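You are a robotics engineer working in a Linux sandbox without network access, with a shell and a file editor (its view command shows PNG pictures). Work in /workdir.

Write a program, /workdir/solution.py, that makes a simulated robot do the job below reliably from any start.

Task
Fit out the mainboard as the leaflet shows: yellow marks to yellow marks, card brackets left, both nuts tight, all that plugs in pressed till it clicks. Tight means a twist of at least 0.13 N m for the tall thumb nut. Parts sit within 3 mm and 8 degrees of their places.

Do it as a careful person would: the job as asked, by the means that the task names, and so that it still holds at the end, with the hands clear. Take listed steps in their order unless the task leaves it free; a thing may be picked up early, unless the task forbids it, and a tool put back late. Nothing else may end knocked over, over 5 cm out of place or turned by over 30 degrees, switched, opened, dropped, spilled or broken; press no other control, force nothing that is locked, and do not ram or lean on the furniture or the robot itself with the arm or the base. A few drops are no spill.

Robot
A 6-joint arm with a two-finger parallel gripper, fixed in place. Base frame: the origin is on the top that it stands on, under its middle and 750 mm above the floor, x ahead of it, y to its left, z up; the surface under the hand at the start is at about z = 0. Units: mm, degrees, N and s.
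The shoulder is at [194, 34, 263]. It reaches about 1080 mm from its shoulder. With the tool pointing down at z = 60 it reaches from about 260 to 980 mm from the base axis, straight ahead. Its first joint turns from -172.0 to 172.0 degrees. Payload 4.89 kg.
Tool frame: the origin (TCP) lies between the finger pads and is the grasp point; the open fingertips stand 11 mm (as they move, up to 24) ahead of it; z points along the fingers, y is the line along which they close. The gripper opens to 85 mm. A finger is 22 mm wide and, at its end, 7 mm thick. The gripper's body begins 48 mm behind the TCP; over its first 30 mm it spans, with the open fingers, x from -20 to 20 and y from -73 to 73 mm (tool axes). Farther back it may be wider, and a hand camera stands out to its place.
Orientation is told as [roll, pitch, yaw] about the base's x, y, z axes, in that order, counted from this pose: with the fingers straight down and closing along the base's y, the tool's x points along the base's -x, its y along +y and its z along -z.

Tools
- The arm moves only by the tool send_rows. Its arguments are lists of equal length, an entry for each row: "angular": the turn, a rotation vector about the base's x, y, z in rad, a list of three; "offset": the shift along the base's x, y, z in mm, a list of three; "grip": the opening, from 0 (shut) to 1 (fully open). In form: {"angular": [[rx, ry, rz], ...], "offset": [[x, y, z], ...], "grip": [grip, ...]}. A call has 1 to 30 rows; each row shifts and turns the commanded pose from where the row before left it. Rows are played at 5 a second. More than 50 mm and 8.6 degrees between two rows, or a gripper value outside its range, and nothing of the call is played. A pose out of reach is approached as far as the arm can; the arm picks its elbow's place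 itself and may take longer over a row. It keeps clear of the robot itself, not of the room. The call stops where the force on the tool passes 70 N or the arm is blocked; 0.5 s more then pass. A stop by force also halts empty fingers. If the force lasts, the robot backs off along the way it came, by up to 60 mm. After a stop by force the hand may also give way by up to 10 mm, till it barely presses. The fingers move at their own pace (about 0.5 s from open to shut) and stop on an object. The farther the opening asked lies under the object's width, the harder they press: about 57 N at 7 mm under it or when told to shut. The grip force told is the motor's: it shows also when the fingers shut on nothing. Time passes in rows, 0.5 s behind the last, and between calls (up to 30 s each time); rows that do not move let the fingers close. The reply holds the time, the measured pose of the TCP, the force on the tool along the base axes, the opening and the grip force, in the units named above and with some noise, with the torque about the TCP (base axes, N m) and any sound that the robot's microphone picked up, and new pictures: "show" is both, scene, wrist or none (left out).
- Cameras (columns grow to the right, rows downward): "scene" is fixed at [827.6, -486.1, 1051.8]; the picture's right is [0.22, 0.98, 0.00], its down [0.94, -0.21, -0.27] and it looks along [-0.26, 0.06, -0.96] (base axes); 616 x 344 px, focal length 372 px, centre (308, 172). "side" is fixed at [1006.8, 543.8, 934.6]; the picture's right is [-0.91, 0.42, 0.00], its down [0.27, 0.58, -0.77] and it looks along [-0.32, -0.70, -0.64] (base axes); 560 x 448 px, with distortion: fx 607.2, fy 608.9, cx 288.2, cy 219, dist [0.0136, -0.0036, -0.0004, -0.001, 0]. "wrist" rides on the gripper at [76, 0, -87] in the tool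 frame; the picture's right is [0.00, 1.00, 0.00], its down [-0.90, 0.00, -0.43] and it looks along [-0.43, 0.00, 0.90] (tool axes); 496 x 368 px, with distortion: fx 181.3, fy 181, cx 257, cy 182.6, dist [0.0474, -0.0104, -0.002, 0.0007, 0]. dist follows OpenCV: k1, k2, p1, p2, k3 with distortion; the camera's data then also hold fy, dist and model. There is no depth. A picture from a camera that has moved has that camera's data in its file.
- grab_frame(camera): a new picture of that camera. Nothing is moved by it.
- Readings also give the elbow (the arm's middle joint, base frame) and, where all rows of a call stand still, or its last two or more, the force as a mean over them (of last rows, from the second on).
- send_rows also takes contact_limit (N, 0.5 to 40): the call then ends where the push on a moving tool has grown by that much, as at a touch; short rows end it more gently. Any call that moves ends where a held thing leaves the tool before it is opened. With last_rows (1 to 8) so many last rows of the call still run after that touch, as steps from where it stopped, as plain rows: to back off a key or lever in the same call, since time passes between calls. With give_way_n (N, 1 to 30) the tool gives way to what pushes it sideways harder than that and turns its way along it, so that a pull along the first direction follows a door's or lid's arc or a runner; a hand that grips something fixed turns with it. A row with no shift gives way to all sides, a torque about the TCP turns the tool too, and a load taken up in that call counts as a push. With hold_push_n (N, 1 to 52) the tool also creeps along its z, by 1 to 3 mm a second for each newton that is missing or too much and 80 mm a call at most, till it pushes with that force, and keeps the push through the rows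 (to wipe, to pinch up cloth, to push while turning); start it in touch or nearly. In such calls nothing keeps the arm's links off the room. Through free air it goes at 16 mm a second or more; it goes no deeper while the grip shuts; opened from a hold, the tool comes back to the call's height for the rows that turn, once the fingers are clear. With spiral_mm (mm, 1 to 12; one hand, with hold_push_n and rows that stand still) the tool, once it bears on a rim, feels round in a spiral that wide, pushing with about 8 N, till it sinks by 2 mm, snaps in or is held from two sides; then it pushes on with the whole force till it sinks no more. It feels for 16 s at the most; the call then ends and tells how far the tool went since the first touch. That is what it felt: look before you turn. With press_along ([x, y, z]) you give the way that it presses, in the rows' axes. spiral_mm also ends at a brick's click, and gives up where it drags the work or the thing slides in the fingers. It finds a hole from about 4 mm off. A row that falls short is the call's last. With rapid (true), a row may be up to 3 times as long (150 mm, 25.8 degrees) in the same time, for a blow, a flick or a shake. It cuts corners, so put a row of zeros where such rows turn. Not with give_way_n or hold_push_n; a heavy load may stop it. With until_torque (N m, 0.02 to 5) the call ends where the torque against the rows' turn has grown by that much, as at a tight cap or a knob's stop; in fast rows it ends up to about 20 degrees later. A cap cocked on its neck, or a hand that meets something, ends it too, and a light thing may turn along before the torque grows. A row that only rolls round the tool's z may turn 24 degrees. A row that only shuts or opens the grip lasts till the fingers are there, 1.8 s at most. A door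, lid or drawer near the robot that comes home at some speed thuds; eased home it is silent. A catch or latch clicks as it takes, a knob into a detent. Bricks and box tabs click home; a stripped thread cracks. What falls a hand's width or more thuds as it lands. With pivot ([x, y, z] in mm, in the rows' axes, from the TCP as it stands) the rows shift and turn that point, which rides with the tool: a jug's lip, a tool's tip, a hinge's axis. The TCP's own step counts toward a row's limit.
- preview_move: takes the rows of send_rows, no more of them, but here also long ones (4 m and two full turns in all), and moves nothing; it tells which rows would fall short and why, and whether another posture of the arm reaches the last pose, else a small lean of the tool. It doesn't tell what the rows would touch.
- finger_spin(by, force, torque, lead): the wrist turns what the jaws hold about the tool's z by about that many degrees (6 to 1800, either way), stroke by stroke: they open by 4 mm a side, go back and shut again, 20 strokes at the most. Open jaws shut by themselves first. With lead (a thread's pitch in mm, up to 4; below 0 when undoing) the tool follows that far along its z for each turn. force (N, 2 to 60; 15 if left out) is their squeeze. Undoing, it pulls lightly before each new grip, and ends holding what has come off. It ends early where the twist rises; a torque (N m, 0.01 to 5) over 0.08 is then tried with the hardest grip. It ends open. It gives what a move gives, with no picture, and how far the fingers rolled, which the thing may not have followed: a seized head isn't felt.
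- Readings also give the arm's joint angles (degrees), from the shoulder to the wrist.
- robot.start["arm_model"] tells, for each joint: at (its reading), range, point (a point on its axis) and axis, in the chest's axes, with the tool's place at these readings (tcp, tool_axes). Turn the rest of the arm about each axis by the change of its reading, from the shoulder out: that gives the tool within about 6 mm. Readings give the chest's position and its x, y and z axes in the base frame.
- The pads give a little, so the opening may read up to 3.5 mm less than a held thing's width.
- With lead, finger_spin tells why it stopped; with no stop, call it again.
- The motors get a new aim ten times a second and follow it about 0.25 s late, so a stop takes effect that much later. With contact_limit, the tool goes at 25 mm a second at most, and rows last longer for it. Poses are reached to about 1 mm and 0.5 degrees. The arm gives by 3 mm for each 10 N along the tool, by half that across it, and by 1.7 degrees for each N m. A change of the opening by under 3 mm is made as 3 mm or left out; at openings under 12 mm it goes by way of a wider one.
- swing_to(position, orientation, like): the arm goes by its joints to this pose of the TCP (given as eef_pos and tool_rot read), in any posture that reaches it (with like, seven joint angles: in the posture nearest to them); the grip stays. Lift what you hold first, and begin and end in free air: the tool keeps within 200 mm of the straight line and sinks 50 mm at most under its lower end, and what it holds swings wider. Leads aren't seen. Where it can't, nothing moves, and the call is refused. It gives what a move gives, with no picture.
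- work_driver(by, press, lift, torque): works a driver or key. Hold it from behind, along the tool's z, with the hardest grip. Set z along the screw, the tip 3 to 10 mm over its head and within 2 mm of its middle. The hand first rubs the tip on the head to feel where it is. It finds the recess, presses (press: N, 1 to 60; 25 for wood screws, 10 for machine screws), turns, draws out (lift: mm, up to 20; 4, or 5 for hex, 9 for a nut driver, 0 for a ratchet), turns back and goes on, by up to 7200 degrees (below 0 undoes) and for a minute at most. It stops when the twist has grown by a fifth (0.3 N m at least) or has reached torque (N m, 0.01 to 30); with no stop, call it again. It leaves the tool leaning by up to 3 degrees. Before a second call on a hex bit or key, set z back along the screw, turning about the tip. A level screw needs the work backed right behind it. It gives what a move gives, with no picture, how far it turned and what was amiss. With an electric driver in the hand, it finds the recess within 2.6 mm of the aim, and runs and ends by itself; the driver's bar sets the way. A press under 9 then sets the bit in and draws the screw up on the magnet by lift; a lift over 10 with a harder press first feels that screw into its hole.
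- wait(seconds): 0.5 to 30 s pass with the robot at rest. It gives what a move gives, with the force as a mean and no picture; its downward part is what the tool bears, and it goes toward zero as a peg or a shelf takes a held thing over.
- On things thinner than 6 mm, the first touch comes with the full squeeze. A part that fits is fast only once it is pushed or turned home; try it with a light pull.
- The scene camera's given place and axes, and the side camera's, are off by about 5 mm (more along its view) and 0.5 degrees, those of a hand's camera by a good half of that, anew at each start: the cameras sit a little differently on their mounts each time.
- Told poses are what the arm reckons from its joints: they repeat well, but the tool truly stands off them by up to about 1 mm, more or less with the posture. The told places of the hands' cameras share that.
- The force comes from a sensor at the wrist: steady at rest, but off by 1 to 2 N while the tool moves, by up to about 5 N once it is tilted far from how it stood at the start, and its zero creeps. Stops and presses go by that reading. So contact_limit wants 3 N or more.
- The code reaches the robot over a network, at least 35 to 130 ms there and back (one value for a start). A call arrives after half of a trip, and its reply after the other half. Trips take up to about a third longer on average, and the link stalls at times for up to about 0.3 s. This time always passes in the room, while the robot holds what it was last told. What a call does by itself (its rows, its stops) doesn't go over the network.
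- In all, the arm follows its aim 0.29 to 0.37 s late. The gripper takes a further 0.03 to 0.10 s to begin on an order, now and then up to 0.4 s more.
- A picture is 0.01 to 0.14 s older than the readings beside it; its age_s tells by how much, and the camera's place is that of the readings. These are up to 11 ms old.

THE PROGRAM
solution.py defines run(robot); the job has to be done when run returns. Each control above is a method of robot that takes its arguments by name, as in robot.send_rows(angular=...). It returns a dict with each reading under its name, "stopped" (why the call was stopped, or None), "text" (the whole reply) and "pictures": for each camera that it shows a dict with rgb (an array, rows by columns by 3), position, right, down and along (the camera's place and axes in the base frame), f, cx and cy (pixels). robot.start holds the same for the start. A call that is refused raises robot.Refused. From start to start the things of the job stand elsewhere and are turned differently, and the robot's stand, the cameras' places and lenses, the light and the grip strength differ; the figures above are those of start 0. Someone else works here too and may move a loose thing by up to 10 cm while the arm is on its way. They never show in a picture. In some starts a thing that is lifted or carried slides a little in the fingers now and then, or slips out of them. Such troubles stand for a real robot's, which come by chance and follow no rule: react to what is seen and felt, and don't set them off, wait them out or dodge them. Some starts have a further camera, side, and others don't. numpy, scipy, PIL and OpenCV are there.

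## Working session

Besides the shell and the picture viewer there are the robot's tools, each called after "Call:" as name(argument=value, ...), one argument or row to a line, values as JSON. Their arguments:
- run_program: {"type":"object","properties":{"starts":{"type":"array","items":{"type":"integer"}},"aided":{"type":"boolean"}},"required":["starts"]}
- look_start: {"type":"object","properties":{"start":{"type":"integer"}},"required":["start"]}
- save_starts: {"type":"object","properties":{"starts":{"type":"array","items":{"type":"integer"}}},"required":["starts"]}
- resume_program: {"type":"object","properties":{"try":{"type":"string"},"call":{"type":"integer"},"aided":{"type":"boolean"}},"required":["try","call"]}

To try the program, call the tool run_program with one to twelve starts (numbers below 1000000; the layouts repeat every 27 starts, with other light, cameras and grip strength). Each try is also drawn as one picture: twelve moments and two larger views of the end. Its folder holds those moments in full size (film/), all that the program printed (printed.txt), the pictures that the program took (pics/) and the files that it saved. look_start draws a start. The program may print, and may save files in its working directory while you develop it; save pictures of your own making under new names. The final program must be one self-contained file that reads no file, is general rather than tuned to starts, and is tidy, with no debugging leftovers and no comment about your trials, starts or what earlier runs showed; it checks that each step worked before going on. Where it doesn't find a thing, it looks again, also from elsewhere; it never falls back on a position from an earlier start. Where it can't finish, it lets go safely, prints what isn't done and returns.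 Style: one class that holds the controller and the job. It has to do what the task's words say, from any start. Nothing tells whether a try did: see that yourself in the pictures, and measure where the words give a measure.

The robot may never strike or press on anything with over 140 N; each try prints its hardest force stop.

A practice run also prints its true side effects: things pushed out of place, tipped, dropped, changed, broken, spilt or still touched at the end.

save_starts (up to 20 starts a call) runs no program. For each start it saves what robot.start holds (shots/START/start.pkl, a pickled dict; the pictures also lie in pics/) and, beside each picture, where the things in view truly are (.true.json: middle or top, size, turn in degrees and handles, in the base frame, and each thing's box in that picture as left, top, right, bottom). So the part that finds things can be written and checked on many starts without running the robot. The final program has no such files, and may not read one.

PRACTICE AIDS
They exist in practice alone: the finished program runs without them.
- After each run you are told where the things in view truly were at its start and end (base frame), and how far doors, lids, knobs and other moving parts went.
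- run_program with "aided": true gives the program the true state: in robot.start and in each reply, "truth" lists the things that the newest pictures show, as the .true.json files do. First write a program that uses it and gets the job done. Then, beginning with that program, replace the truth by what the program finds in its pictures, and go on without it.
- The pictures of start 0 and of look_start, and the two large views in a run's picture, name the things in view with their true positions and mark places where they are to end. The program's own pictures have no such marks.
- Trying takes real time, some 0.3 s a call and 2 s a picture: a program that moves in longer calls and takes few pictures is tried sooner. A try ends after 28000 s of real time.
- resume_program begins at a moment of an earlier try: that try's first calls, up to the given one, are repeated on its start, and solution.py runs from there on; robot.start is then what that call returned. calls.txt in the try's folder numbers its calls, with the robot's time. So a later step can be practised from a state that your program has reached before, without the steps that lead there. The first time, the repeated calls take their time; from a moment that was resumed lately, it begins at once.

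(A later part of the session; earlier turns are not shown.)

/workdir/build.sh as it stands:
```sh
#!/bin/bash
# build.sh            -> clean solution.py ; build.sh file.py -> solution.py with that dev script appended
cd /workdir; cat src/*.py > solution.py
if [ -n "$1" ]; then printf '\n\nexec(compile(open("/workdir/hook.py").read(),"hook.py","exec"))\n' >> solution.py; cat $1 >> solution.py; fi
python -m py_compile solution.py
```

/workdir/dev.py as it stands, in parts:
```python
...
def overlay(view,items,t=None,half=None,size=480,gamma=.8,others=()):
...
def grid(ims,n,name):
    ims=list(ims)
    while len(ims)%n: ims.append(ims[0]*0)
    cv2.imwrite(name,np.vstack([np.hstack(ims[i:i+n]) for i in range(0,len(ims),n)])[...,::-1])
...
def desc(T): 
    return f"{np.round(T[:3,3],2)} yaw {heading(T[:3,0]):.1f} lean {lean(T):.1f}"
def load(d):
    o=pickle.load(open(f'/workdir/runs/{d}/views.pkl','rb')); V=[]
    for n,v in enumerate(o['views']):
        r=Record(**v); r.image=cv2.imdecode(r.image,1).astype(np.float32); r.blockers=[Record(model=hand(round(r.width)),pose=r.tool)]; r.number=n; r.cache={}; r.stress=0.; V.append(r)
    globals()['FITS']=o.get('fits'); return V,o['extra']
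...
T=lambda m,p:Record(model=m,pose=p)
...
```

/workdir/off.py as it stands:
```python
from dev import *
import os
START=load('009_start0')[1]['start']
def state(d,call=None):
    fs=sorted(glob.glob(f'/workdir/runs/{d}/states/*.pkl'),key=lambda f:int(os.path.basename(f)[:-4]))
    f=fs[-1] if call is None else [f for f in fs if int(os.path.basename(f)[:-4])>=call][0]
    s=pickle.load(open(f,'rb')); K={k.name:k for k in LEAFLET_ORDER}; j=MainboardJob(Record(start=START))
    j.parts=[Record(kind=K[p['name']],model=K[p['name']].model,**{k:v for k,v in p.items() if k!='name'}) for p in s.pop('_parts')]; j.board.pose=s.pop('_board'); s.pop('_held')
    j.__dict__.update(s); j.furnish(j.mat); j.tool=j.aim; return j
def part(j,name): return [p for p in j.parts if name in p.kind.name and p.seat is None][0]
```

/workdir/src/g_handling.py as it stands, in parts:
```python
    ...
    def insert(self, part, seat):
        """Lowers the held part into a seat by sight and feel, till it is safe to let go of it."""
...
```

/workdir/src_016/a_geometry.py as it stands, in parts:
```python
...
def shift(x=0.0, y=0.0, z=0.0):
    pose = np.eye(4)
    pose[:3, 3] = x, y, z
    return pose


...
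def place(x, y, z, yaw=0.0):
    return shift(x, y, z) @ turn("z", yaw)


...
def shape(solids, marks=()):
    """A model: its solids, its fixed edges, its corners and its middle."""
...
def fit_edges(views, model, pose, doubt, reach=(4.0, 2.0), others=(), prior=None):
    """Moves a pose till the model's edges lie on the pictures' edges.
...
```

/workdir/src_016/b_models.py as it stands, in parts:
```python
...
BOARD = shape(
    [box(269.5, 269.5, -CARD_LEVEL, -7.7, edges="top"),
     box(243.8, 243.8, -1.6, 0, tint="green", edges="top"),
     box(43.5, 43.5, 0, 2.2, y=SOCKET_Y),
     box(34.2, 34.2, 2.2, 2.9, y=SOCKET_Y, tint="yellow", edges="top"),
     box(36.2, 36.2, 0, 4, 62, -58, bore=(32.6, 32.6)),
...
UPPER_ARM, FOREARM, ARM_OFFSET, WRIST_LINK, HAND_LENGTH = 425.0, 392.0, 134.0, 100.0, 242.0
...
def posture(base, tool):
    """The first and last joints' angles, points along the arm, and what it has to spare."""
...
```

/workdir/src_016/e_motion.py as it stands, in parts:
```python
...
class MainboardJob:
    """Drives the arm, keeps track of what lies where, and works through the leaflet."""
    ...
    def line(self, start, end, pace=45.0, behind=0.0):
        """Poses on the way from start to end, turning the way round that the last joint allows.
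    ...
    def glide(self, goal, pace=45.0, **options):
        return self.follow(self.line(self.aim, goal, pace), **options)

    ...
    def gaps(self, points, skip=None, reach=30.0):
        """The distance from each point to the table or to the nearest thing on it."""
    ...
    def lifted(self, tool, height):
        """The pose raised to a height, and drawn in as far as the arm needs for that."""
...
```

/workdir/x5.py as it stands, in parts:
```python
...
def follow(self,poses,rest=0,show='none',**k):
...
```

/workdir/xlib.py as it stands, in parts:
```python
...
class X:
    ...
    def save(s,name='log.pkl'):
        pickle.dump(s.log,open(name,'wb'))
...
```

```bash
cd /workdir; python lg.py '016_start8' '.' 0 | cut -c1-165 | grep -v "find_again sound\|not found" | head -150
```

```text
##### 016_start8
45 ===== graphics card
47 < plan_for cpu 42
47 > pick graphics card at [-301. 100. 46.1] lean 1 tilt 1 w 14.7 area 506 room 5.4
53 FORCED DROP graphics card [-172. 27. 132.]
54 SETBACK the held thing left the tool
56 > find_again graphics card
58 > inspect graphics card at [-162.7 84.1 67.5] lean 109
61 < inspect 00
65 > inspect graphics card at [-219.7 108.5 17.9] lean 89
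68 < inspect 00
68 > inspect graphics card at [-240.9 112.2 23.4] lean 90
71 < inspect 0.6 lean 90 TE [-0.6 -0.1 1.1] tilt 90 yaw 80 (est 80)
71 < plan_for cpu 231
71 > shove graphics card
73 {cl: 5} [443.6,-730.6,58.9] F [-1.7,0.8,0.2] w 0
74 {cl: 12} [438.0,-715.6,59.0] F [-1.0,-0.2,2.2] w 0
76 > inspect graphics card at [-230.1 115.8 23.1] lean 90
79 < inspect 0.6 lean 92 TE [-0.3 -0.4 -0.5] tilt 92 yaw 79.0 (est 79)
79 < plan_for cpu 271
79 > pick graphics card at [-229.2 114.2 22.6] lean 92 tilt 31 w 56.0 area 4 room 1.5
83 > set_down at [400.8 -182.4 72.] lean 90 w 55.9
85 inhand 82 graphics card v [63] s0.70 n253 [0,0,-1.4,0.2,0.2,0] lean 90
87 {cl: 3.5} -> TOUCH [139.7 440.7 53.9] [-29.3 -110.2 110.7] F [1.5,-1.5,1.3] w 55.9
89 > inspect graphics card at [369.4 -159.6 75.6] lean 90 K
92 < inspect 0.7 lean 90 TE [0.2 0.2 0.4] tilt 90 yaw -5.0 (est -54)
92 < plan_for cpu 273
92 > pick graphics card at [369.1 -158.6 75.7] lean 90 tilt 57 w 14.7 area 439 room 62.5
98 inhand 85 graphics card v [68] s0.64 n175 [0.2,2.5,-3.0,4.1,0,0.3] lean 4.2
102 < line_up [0.9 -0.8 8.9] [0.1 0 0.1]
103 touch [0.1 -0.7 5.1] [0.2 0.1 0.1] F [0.6,-0.4,-2.5] w 14.9
104 {push: 6.6,sp: 3} -> SANK [0.2 -0.8 0.4] [0.1 -0.5 -1.1] F [2.3,0.2,-1.7] w 15.1
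105 {push: 25.6} [0.4 -1.1 0.1] [0.2 -0.5 -0.9] F [-2.5,6.4,23.8] w 15.1
107 {push: 39.6} [0.3 -0.7 -0.9] [0.5 -0.5 -0.7] F [-3.3,8.2,37.1] w 15.1 HEARD: 'snap'
110 < make_sure HOME TE [-0.8 -0.1 -0.5] tilt 0 yaw 90 (est 90)
110 ===== sound card
112 < plan_for cpu 277
112 > pick sound card at [-313.5 44.1 46.7] lean 2 tilt 2 w 8.7 area 506 room 54.5
118 FORCED DROP sound card [-56. -85. 75.]
119 SETBACK the held thing left the tool
120 > set_down at [364.1 -152. -0.] lean 0 w 8.9
121 inhand 88 sound card v [72] s0.54 n136 [0,-0.1,0.8,-0.8,0.5,0] lean 0.9
123 {cl: 3.5} -> TOUCH [71.7 429.4 2.5] [-0.2 0 -30.2] F [0.2,-0.2,1.9] w 9.2
124 {cl: 3.5} -> TOUCH [71.4 429.2 2.6] [-0.3 -0.4 -30.1] F [0.9,-0.1,1.4] w 9.2
126 > inspect sound card at [369.3 -160.9 38.1] lean 0 K
129 < inspect 0.6 lean 90 TE [3.2 -2.7 -6.3] tilt 90 yaw 61.0 (est 61)
130 < plan_for cpu 325
130 > pick sound card at [355. -189.6 15.5] lean 90 tilt 28 w 56.0 area 25 room 1.2
134 > set_down at [400.8 -182.4 72.] lean 90 w 55.9
136 inhand 93 sound card v [77] s0.83 n86 [-0.3,0.1,-0.6,0.3,0.8,0] lean 89.8
138 {cl: 3.5} -> stopped in row 5: the arm was blocked (forearm on something outside) [698.9,-23.3,72.4] F [1.4,-0.8,-0.5] w 55.9 ,'the forearm leant on something,up
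139 {cl: 3.5} -> stopped in row 10: the arm was blocked (forearm on something outside) [699.7,-23.5,73.7] F [1.4,-0.9,0] w 55.9 ,'the forearm leant on something,up t
141 > inspect sound card at [368.9 -161.5 63.] lean 90 K
144 < inspect 00
144 SETBACK it did not stay where it was put
151 > inspect sound card at [317.2 -212.5 15.9] lean 67
154 < inspect 00
154 > inspect sound card at [317. -217. 18.2] lean 68
157 < inspect 00
172 > inspect sound card at [317.4 -216.5 16.] lean 68
175 < inspect 00
175 > inspect sound card at [316.9 -217.3 18.3] lean 68
178 < inspect 00
178 > inspect thumb nut at [-52.9 -178.9 14.8] lean 71
181 < inspect 00
181 > inspect thumb nut at [445. -109.3 5.6] lean 63
184 < inspect 00
184 > inspect thumb nut at [51. -186.2 5.4] lean 69
187 < inspect 00
187 > inspect thumb nut at [-50.7 -184.5 5.1] lean 88
190 < inspect 00
193 > inspect sound card at [-153.3 -157.8 53.8] lean 115
196 < inspect 00
196 > inspect sound card at [-78.2 -148.1 -8.2] lean 89
199 < inspect 00
199 > inspect sound card at [-110.9 -150. 30.5] lean 118
202 < inspect 00
206 > inspect sound card at [316.8 -213.7 14.6] lean 65
209 < inspect 00
209 > inspect sound card at [317.1 -217.2 18.] lean 68
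212 < inspect 00
227 > inspect sound card at [317.2 -216.3 16.1] lean 68
230 < inspect 00
230 > inspect sound card at [316.8 -217.1 18.2] lean 68
233 < inspect 00
233 > inspect heat sink at [-124. -206.3 15.5] lean 2
236 < inspect 0.7 lean 1 TE [-0.3 -0.7 0.3] tilt 0 yaw -179.0 (est 1)
236 > inspect thumb nut at [337.9 -203.5 11.1] lean 96
239 < inspect 00
239 > inspect thumb nut at [444.7 -112.4 7.3] lean 69
242 < inspect 00
242 > inspect thumb nut at [51.7 -187.8 8.5] lean 77
245 < inspect 00
245 > inspect thumb nut at [338.2 -196.9 13.6] lean 71
248 < inspect 00
251 > inspect sound card at [-91.8 -134.7 58.9] lean 29
256 < inspect 00
256 > inspect sound card at [-154.1 -171.8 51.4] lean 145
259 < inspect 00
263 > inspect sound card at [316. -214.1 13.1] lean 67
266 < inspect 00
266 > inspect sound card at [316.2 -216.8 18.] lean 66
269 < inspect 00
284 > inspect sound card at [317.5 -216.6 15.] lean 69
287 < inspect 00
287 > inspect sound card at [316.9 -217.3 17.8] lean 68
290 < inspect 00
290 > inspect thumb nut at [-127.2 -183.9 42.5] lean 93
293 < inspect 0.4 lean 88
293 > inspect thumb nut at [337.7 -203.3 11.9] lean 71
296 < inspect 00
296 > inspect thumb nut at [52. -188.1 8.3] lean 77
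299 < inspect 00
299 > inspect thumb nut at [-118.4 -186.3 36.7] lean 86
302 < inspect 00
305 > inspect sound card at [-151.6 -160.9 68.8] lean 6
308 < inspect 00
308 > inspect sound card at [-124.9 -129.9 82.6] lean 90
313 < inspect 00
313 > inspect sound card at [-93.5 -137.2 56.2] lean 30
316 < inspect 00
320 > inspect sound card at [317.5 -213.1 16.2] lean 67
323 < inspect 00
323 > inspect sound card at [317. -217.1 17.7] lean 68
326 < inspect 00
341 > inspect sound card at [317.3 -216.5 15.5] lean 68
344 < inspect 00
344 > inspect sound card at [316.9 -217.4 17.5] lean 68
347 < inspect 00
347 > inspect thumb nut at [-119.3 -184.1 40.5] lean 84
350 < inspect 0.4 lean 82
350 > inspect thumb nut at [-83.1 -204.2 10.9] lean 66
353 < inspect 00
353 > inspect thumb nut at [-81.6 -206.2 2.5] lean 71
356 < inspect 00
356 > inspect thumb nut at [338.4 -197.1 12.7] lean 71
359 < inspect 00
362 > inspect sound card at [-80.4 -147.8 31.8] lean 116
365 < inspect 00
365 > inspect sound card at [-152. -160.8 68.9] lean 6
368 < inspect 00
368 > inspect sound card at [-69.4 -125.9 71.5] lean 93
373 < inspect 00
377 > inspect sound card at [317.2 -212.9 15.9] lean 66
380 < inspect 00
380 > inspect sound card at [317.1 -216.9 17.8] lean 67
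383 < inspect 00
398 > inspect sound card at [317.3 -216.4 16.1] lean 68
401 < inspect 00
401 > inspect sound card at [316.9 -217.4 18.] lean 68
```

View /workdir/runs/016_start11/film.png

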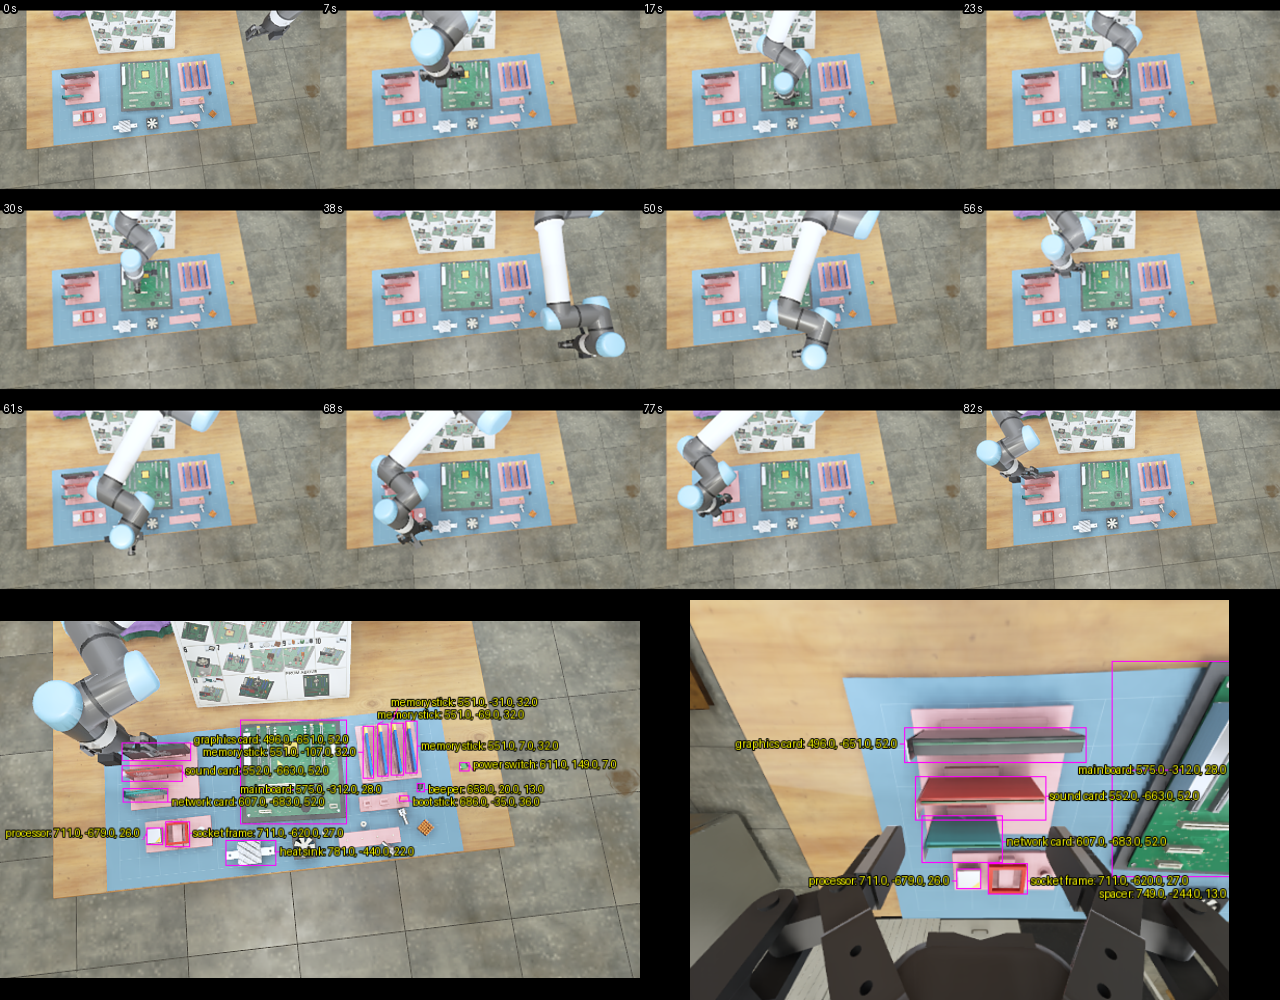

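```bash
cd /workdir; cat > tmp/c11.py <<'E'
import sys; sys.path.insert(0,'/workdir')
from dev import *
V,x=load('016_start11'); print(len(V))
B=V[5].board; print(desc(B), desc(V[5].mat))
for v in V[2:6]: v.pose=v.told
grid([overlay(v,[(BOARD,B)],B[:3,3],190,size=520) for v in V[0:6]],3,'v/a.png')
for v in V[2:6]:
    for P in (B,place(575,-312,B[2,3],87)):
        f=fit_edges([v],BOARD,P,[5,5,3,1,1,2],(10,7,5,3,2)); print(round(f.score,2),desc(f.pose))
E
OMP_NUM_THREADS=1 python tmp/c11.py
```

```text
21
[ 570.87 -304.75   22.57] yaw 86.7 lean 0.0 [ 588.02 -340.82    5.87] yaw 89.1 lean 0.0
0.35 [ 571.06 -305.96   22.58] yaw 86.5 lean 0.4
0.39 [ 573.6  -313.99   19.67] yaw 86.3 lean 1.0
0.62 [ 569.91 -307.52   22.69] yaw 86.6 lean 0.4
0.4 [ 573.53 -309.97   19.93] yaw 88.6 lean 2.0
0.41 [ 574.82 -306.94   23.59] yaw 86.6 lean 0.6
0.44 [ 578.54 -310.13   22.5 ] yaw 87.7 lean 1.4
0.28 [ 572.   -306.35   20.88] yaw 87.2 lean 1.6
0.64 [ 579.23 -315.7    22.87] yaw 86.6 lean 0.4
```

View /workdir/v/a.png

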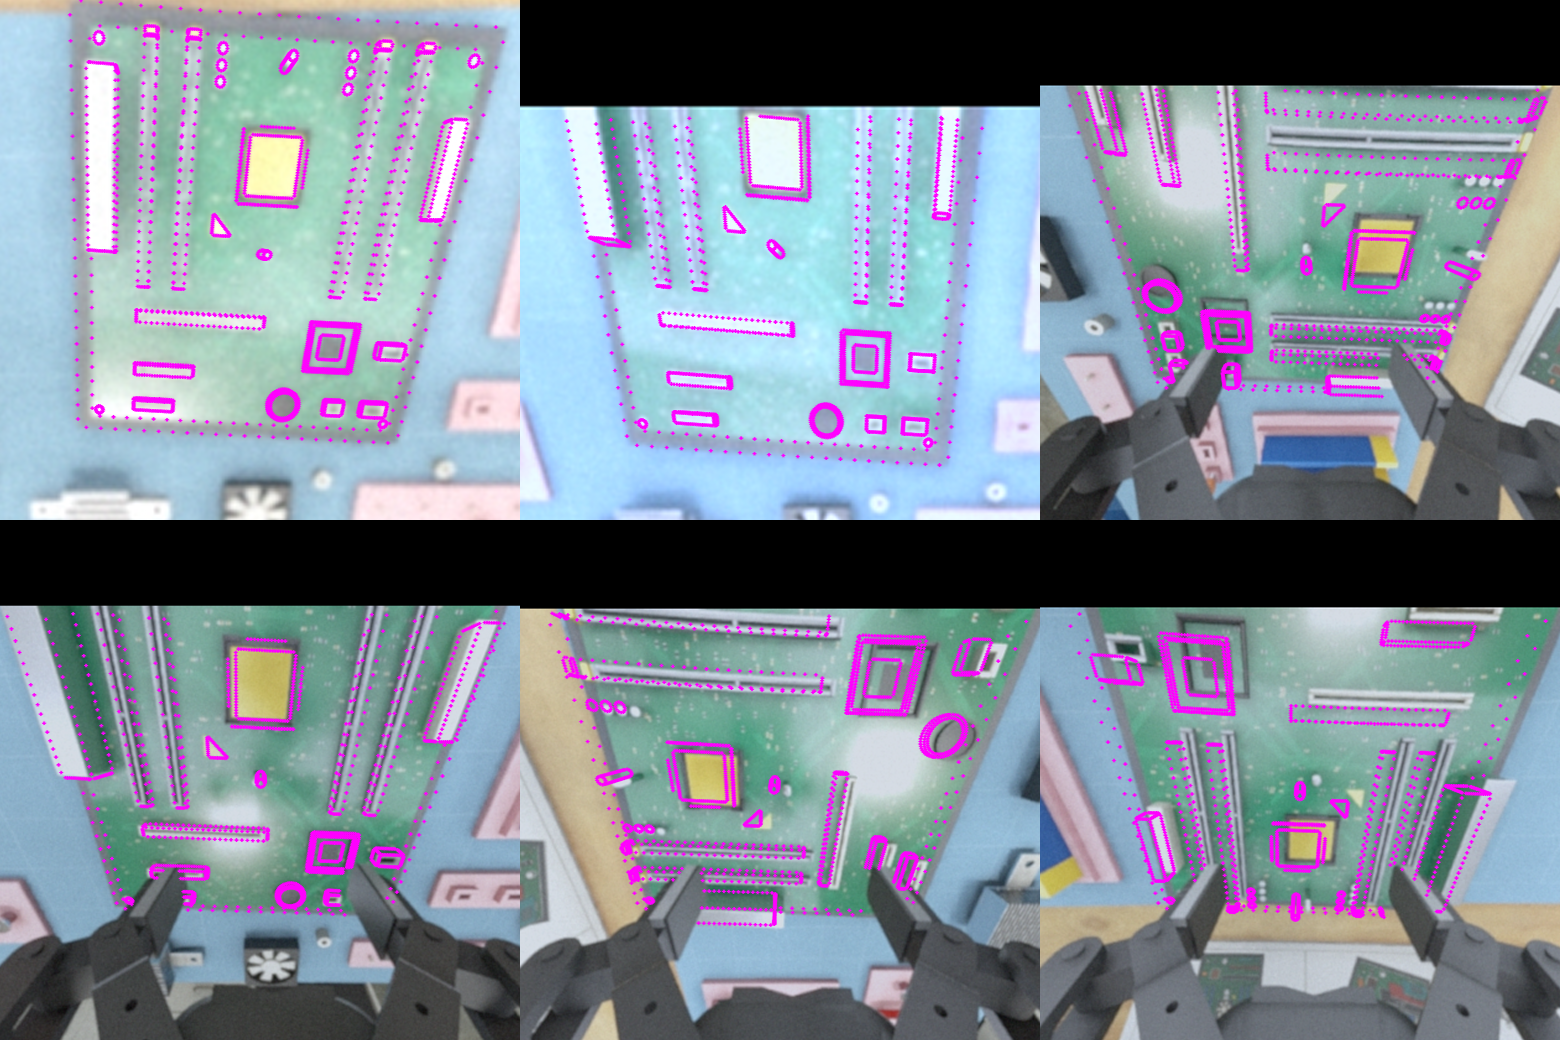

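```bash
cd /workdir; grep -n "forearm" runs/016_start8/log.txt | cut -c1-520; python lg.py '016_start8' 'sound' 1 | sed -n 22,75p | cut -c1-170; cat > tmp/c8.py <<'E'
import sys; sys.path.insert(0,'/workdir')
from off import *
V,x=load('016_start8'); j=state('016_start8')
v=V[77]; T=v.tool.copy(); print(desc(T)); T[:3,3]=698.9,-23.3,72.4
a=posture(j.base,T); print(a.spine.round()[:16], j.gaps(a.spine,reach=80).round())
E
OMP_NUM_THREADS=1 python tmp/c8.py
```

```text
320:[137 546s]     {} -> None [698.9, -22.7, 59.2] F [1.3, -0.8, 0.2] T [0.04, 0.24, -0.07] w 55.9 {"joints allow a turn about the tool's z of": [160.0, -180.0], 'the forearm leant on something, up to 12 N': ''}
321:[138 549s]     {'contact_limit': 3.5} -> stopped in row 5: the arm was blocked (forearm on something outside); the commanded pose is now the measured one [698.9, -23.3, 72.4] F [1.4, -0.8, -0.5] T [-0.01, 0.19, -0.08] w 55.9 {"joints allow a turn about the tool's z of": [160.0, -180.0], 'the forearm leant on something, up to 124 N': '', 'hardest press of base, trunk or arm so far': '122 N', 'stops so far': 1, 'stopped in row 5': 'the arm was blocked (forearm on something outside); the commanded pose is now the 
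322:[139 552s]     {'contact_limit': 3.5} -> stopped in row 10: the arm was blocked (forearm on something outside); the commanded pose is now the measured one [699.7, -23.5, 73.7] F [1.4, -0.9, 0.0] T [0.03, 0.23, -0.07] w 55.9 {"joints allow a turn about the tool's z of": [160.0, -180.0], 'the forearm leant on something, up to 77 N': '', 'hardest press of base, trunk or arm so far': '122 N', 'stops so far': 2, 'stopped in row 10': 'the arm was blocked (forearm on something outside); the commanded pose is now the m
138 {cl: 3.5} -> stopped in row 5: the arm was blocked (forearm on something outside) [698.9,-23.3,72.4] F [1.4,-0.8,-0.5] w 55.9 ,'the forearm leant on something,up to 1
139 {cl: 3.5} -> stopped in row 10: the arm was blocked (forearm on something outside) [699.7,-23.5,73.7] F [1.4,-0.9,0] w 55.9 ,'the forearm leant on something,up to 77 
141 > inspect sound card at [368.9 -161.5 63.] lean 90 K
144 #94 sound card v [78,79,80] s0.26 n1145 m0.16 e03 c06 [0.7,1.3,1.6,0.1,0.1,-0.6] lean 90.3
144 #95 sound card v [78,79,80] s0.27 n1368 m0.20 e07 c0.11 [1.6,-7.2,-12.0,92.4,-71.5,-48.0] lean 111.3
144 #96 sound card v [78,79,80] s0.66 n1270 m0.72 e0.40 c0.78 [55.6,-52.1,-45.2,-24.0,44.9,82.3] lean 67.7
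144 < inspect 00
144 SETBACK it did not stay where it was put
145 > find_again sound card
151 #97 sound card v [86,83,85] s0.46 n1411 m0.55 e0.26 c0.76 [17.9,-2.8,-22.0,11.1,95.9,147.2] lean 66.5
151 #98 sound card v [85] s0.43 n480 m0.15 e0.20 c00 [-6.3,-22.2,-18.7,-0.9,125.3,129.1] lean 88.3
151 > inspect sound card at [317.2 -212.5 15.9] lean 67
154 #99 sound card v [87,88,89] s0.58 n1376 m0.67 e0.35 c0.84 [3.0,0.2,1.2,-0.9,5.0,-0.2] lean 68.4
154 < inspect 00
154 #100 sound card v [86,83,85] s0.70 n1419 m0.78 e0.44 c0.85 [22.5,-3.0,-15.8,-23.9,44.7,82.5] lean 67.5
154 > inspect sound card at [317. -217. 18.2] lean 68
157 #101 sound card v [90,91,92] s0.68 n1375 m0.77 e0.42 c0.86 [0.2,0,-0.3,-0.1,0.2,0] lean 67.7
157 < inspect 00
172 #102 processor v [106,103,107] s0.61 n688 m0.66 e0.32 c0.76 [0,-0.1,0,-0.1,0,-0.2] lean 0.3
172 #103 spacer v [101,96,95] s0.76 n253 m0.72 e0.38 c0.61 [0.3,0,-0.4,0,0,0] lean 0.3
172 #104 spacer v [100,97,101] s0.79 n267 m0.75 e0.42 c0.57 [0,0,0.2,0,0,0] lean 0.3
172 #105 socket frame v [106,103,107] s0.75 n1210 m0.76 e0.38 c0.77 [0.1,-0.1,0.2,0,0,0] lean 0.3
172 #106 heat sink v [104,103,99] s0.65 n1090 m0.65 e0.28 c0.75 [0.1,0,-0.1,0,0.2,0] lean 0.5
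172 #107 thumb nut v [97,100,94] s0.79 n333 m0.69 e0.35 c0.47 [0,0.1,-0.1,0,0,0] lean 0.1
172 #108 thumb nut v [98,93,97] s0.27 n431 m0.22 e03 c0.30 [-3.9,2.7,0,0,0,0] lean 89.7
172 #109 fan v [99,100,104] s0.70 n921 m0.66 e0.35 c0.54 [-0.2,0.2,0,0,-0.4,0] lean 1.1
172 #110 memory stick v [96,101,95] s0.82 n636 m0.80 e0.46 c0.63 [1.1,0,-0.1,0,0,0] lean 0.1
172 #111 memory stick v [96,101,95] s0.80 n633 m0.82 e0.47 c0.74 [1.0,0,-0.1,0,0,-0.1] lean 0.1
172 #112 memory stick v [96,95,101] s0.80 n630 m0.79 e0.45 c0.66 [0.9,0,-0.1,0.1,0,0] lean 0.2
172 #113 memory stick v [96,95,101] s0.81 n586 m0.79 e0.44 c0.67 [1.1,0.1,-0.1,0,0,0] lean 0.3
172 #114 coin cell v [103,106,102] s0.68 n177 m0.66 e0.32 c0.64 [0.1,-0.1,-0.1,0,0,0] lean 0
172 #115 chipset cooler v [94,97,95] s0.82 n1110 m0.70 e0.20 c0.75 [0,0,0,0,-0.1,0] lean 0.2
172 #116 boot stick v [97,94,100] s0.65 n377 m0.71 e0.39 c0.74 [0.3,0.1,-0.3,0,-0.3,-0.6] lean 0.8
172 #117 power switch v [95,96] s0.72 n196 m0.63 e0.22 c0.64 [0.1,0.3,0,0,0,0.4] lean 90.7
172 #118 beeper v [98,99,97] s0.75 n260 m0.69 e0.28 c0.70 [0,0.1,0,0,0,0] lean 90.7
172 #119 network card v [106,107,102] s0.67 n1250 m0.69 e0.34 c0.73 [0,-0.1,0,0,0.4,0.2] lean 2.5
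172 #120 sound card v [107,106,102] s0.28 n1166 m0.15 e08 c00 [5.0,0.4,1.2,0,0.1,-0.3] lean 0.1
172 #121 sound card v [103,100,104] s0.36 n1528 m0.15 e0.11 c00 [-1.0,-2.4,0.4,-0.8,-0.9,0.4] lean 1.2
172 #122 sound card v [98,97,93] s0.61 n1094 m0.69 e0.38 c0.81 [16.9,-2.6,-21.9,16.6,98.4,147.3] lean 68.3
172 > inspect sound card at [317.4 -216.5 16.] lean 68
175 #123 sound card v [108,109,110] s0.58 n1364 m0.68 e0.36 c0.84 [-0.7,0,1.1,0,1.2,0.2] lean 68.5
175 < inspect 00
175 #124 sound card v [98,97,93] s0.71 n1092 m0.78 e0.42 c0.84 [17.7,-3.0,-15.7,-24.0,44.6,82.4] lean 67.5
175 > inspect sound card at [316.9 -217.3 18.3] lean 68
178 #125 sound card v [111,112,113] s0.69 n1353 m0.77 e0.42 c0.86 [0.2,0,-0.7,-0.4,0.1,0] lean 68.0
178 < inspect 00
178 #126 thumb nut v [97,100,94] s0.31 n312 m0.19 e03 c0.10 [2.1,4.0,-0.7,-2.1,-3.8,0] lean 4.4
178 #127 thumb nut v [101,102] s0.37 n222 m0.19 e03 c03 [4.6,4.0,-0.6,-0.5,-0.6,0] lean 0.8
178 #128 thumb nut v [101,102] s0.41 n327 m0.15 e09 c00 [-4.0,-3.0,-0.3,2.5,-0.4,0] lean 2.6
178 #129 thumb nut v [98,97,93] s0.37 n453 m0.33 e0.11 c0.35 [4.7,12.2,-5.7,-103.1,8.7,135.3] lean 74.5
178 #130 thumb nut v [100,104,103] s0.41 n160 m0.40 e0.13 c0.53 [11.6,-10.3,-10.5,91.7,42.6,-101.3] lean 84.2
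178 #131 thumb nut v [104,103,100] s0.48 n249 m0.46 e0.18 c0.51 [11.8,4.6,-5.7,-59.6,51.2,83.6] lean 70.5
178 #132 thumb nut v [104,103,99] s0.35 n253 m0.35 e07 c0.58 [-10.8,1.5,-7.4,-77.9,40.3,104.2] lean 73.4
178 #133 thumb nut v [94,97,95] s0.50 n202 m0.44 e0.10 c0.56 [2.2,-12.5,-14.9,65.2,37.3,-108.8] lean 62.6
[697.4 -22.   69.5] yaw 150.4 lean 126.0
[[578.  46. 173.]
 [557.  58. 191.]
 [536.  70. 209.]
 [515.  82. 226.]
 [515.  82. 226.]
 [529.  74. 215.]
 [529.  74. 215.]
 [509.  77. 188.]
 [488.  79. 162.]
 [468.  82. 136.]
 [468.  82. 136.]
 [463.  44. 136.]
 [458.   6. 136.]
 [453. -32. 136.]
 [448. -71. 136.]
 [448. -71. 136.]] [174. 191. 209. 227. 227. 215. 215. 189. 162. 136. 136. 136. 136. 136.
 136. 136. 136. 136. 175. 214. 252. 291. 330. 369. 407. 446. 485. 524.]
```

```bash
cd /workdir; sed -n 134,141p runs/016_start8/calls.txt | cut -c1-400; ls runs/016_start8/pics | sed -n 150,162p; ls runs/016_start8/film; grep -h "leant\|blocked" runs/01[0-6]*/log.txt | cut -c1-200 | head; python - <<'E'
import pickle
s=pickle.load(open('shots/0/start.pkl','rb')); print(s.keys())
E
```

```text
134 537.3 s send_rows
135 544.4 s send_rows
136 545.2 s send_rows
137 546.5 s send_rows
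138 548.8 s send_rows
139 552.0 s send_rows
140 553.5 s send_rows
141 555.0 s send_rows
142_wrist.png
151_wrist.json
151_wrist.png
157_wrist.json
157_wrist.png
158_wrist.json
158_wrist.png
159_wrist.json
159_wrist.png
162_wrist.json
162_wrist.png
167_wrist.json
167_wrist.png
00_0s.png
01_50s.png
02_114s.png
03_231s.png
04_465s.png
05_795s.png
06_1128s.png
07_1591s.png
08_1997s.png
09_2466s.png
10_2906s.png
11_3541s.png
[137 546s]     {} -> None [698.9, -22.7, 59.2] F [1.3, -0.8, 0.2] T [0.04, 0.24, -0.07] w 55.9 {"joints allow a turn about the tool's z of": [160.0, -180.0], 'the forearm leant on something, up to 12 
[138 549s]     {'contact_limit': 3.5} -> stopped in row 5: the arm was blocked (forearm on something outside); the commanded pose is now the measured one [698.9, -23.3, 72.4] F [1.4, -0.8, -0.5] T [-0
[139 552s]     {'contact_limit': 3.5} -> stopped in row 10: the arm was blocked (forearm on something outside); the commanded pose is now the measured one [699.7, -23.5, 73.7] F [1.4, -0.9, 0.0] T [0.
dict_keys(['stopped', 'text', 'clock', 'eef_pos', 'tool_rot', 'wrist_force', 'ft_torque', 'grip_width', 'grip_force', 'joint angles', 'elbow', 'chest position', 'chest axes', 'pictures', 'arm_model'])
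```

View /workdir/runs/016_start8/film.png

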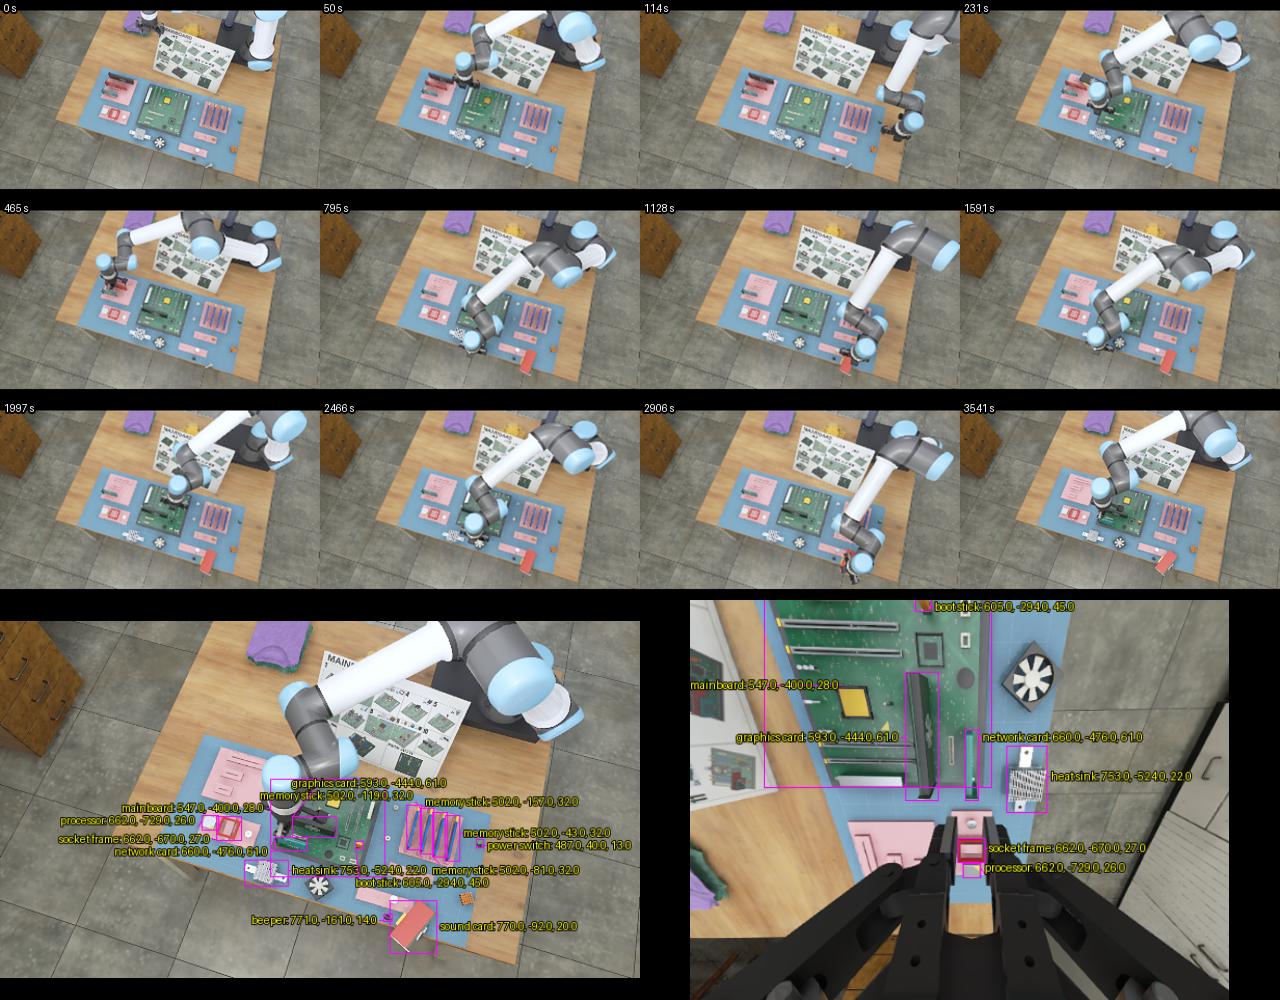

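```bash
cd /workdir; cat > tmp/c8b.py <<'E'
import sys; sys.path.insert(0,'/workdir')
from off import *
V,x=load('016_start8'); T=V[77].tool.copy(); T[:3,3]=698.9,-22.7,59.2; np.save('tmp/T8.npy',T); print(T.round(3))
E
OMP_NUM_THREADS=1 python tmp/c8b.py; cat > x6.py <<'E'
def run(robot):
    j=MainboardJob(robot); T=np.load('/workdir/tmp/T8.npy')
    j.glide(j.lifted(j.tool,380)); j.follow(j.line(j.aim,shift(z=250)@T,45,HAND_LENGTH)); j.glide(shift(z=40)@T)
    for k in range(30):
        r=j.glide(shift(z=-2)@j.aim,rest=1); a=posture(j.base,j.tool)
        if any('leant' in s for s in r) or r['stopped'] or k==29:
            print(k,r['eef_pos'],r['joint angles'],r['elbow'],[s for s in r if 'leant' in s],a.spine[[6,9,14,-1]].round())
            for c in ('scene','side','wrist'):
                try: robot.grab_frame(camera=c)
                except Exception as e: print(e)
            break
    j.glide(shift(z=100)@j.aim)
E
./build.sh x6.py
```

```text
[[-5.110e-01  4.960e-01  7.020e-01  6.989e+02]
 [ 2.900e-01  8.680e-01 -4.030e-01 -2.270e+01]
 [-8.090e-01 -2.000e-03 -5.880e-01  5.920e+01]
 [ 0.000e+00  0.000e+00  0.000e+00  1.000e+00]]
```

Call:
run_program(
  starts=[8],
)

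```text
start 8: the program ran to its end; ended at 34 s after 30 calls; force stops 0; side effects: none; picture: runs/017_start8/film.png
truly, at the start (base frame, mm): mainboard middle [546.0, -400.0, 28.0], turned 90.0 degrees; processor middle [661.0, -729.0, 26.0], turned -180.0 degrees; socket frame middle [661.0, -670.0, 27.0], turned 90.0 degrees; heat sink middle [731.0, -490.0, 22.0], turned -180.0 degrees; spacer middle [552.0, -219.0, 13.0], turned 115.0 degrees; spacer middle [453.0, -219.0, 13.0], turned 60.0 degrees; memory stick middle [501.0, -157.0, 32.0], turned 90.0 degrees; memory stick middle [501.0, -119.0, 32.0], turned 90.0 degrees; memory stick middle [501.0, -81.0, 32.0], turned 90.0 degrees; memory stick middle [501.0, -43.0, 32.0], turned 90.0 degrees; graphics card middle [446.0, -701.0, 52.0], turned 90.0 degrees; sound card middle [502.0, -713.0, 52.0], turned 90.0 degrees; network card middle [557.0, -733.0, 52.0], turned 90.0 degrees; beeper middle [771.0, -161.0, 13.0], turned 168.0 degrees; power switch middle [486.0, 40.0, 13.0], turned -63.0 degrees; boot stick middle [636.0, -85.0, 36.0], turned 90.0 degrees
truly, at the end (base frame, mm): mainboard middle [546.0, -400.0, 28.0], turned 90.0 degrees; processor middle [661.0, -729.0, 26.0], turned -180.0 degrees; socket frame middle [661.0, -670.0, 27.0], turned 90.0 degrees; heat sink middle [731.0, -490.0, 22.0], turned -180.0 degrees; spacer middle [552.0, -219.0, 13.0], turned 115.0 degrees; spacer middle [453.0, -219.0, 13.0], turned 60.0 degrees; memory stick middle [501.0, -157.0, 32.0], turned 90.0 degrees; memory stick middle [501.0, -119.0, 32.0], turned 90.0 degrees; memory stick middle [501.0, -81.0, 32.0], turned 90.0 degrees; memory stick middle [501.0, -43.0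, 32.0], turned 90.0 degrees; graphics card middle [446.0, -701.0, 52.0], turned 90.0 degrees; sound card middle [502.0, -713.0, 52.0], turned 90.0 degrees; network card middle [557.0, -733.0, 52.0], turned 90.0 degrees; beeper middle [771.0, -161.0, 13.0], turned 168.0 degrees; power switch middle [487.0, 40.0, 13.0], turned -63.0 degrees; boot stick middle [636.0, -85.0, 36.0], turned 90.0 degrees
22 [698.7, -22.2, 55.5] [-7.2, 54.9, 0.0, 118.4, 225.2, 108.2, 13.7] [405.9, -37.0, 507.1] ['the forearm leant on something, up to 32 N'] [[528.  75. 197.]
 [467.  83. 118.]
 [448. -70. 118.]
 [405. -44. 508.]]
```

```bash
cd /workdir; ls runs/017_start8/pics; python - <<'E'
import cv2,glob
fs=[f for f in sorted(glob.glob('/workdir/runs/017_start8/pics/*.png')) if 'wrist' not in f][-2:]
ims=[cv2.imread(f) for f in fs]; ims=[cv2.resize(i,(int(i.shape[1]*600/i.shape[0]),600),interpolation=cv2.INTER_CUBIC) for i in ims]
import numpy as np; cv2.imwrite('/workdir/v/a.png',np.hstack(ims)); print(fs)
E
```

```text
000_scene.json
000_scene.png
000_side.json
000_side.png
000_wrist.json
000_wrist.png
032_scene.json
032_scene.png
033_side.json
033_side.png
034_wrist.json
034_wrist.png
['/workdir/runs/017_start8/pics/032_scene.png', '/workdir/runs/017_start8/pics/033_side.png']
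```

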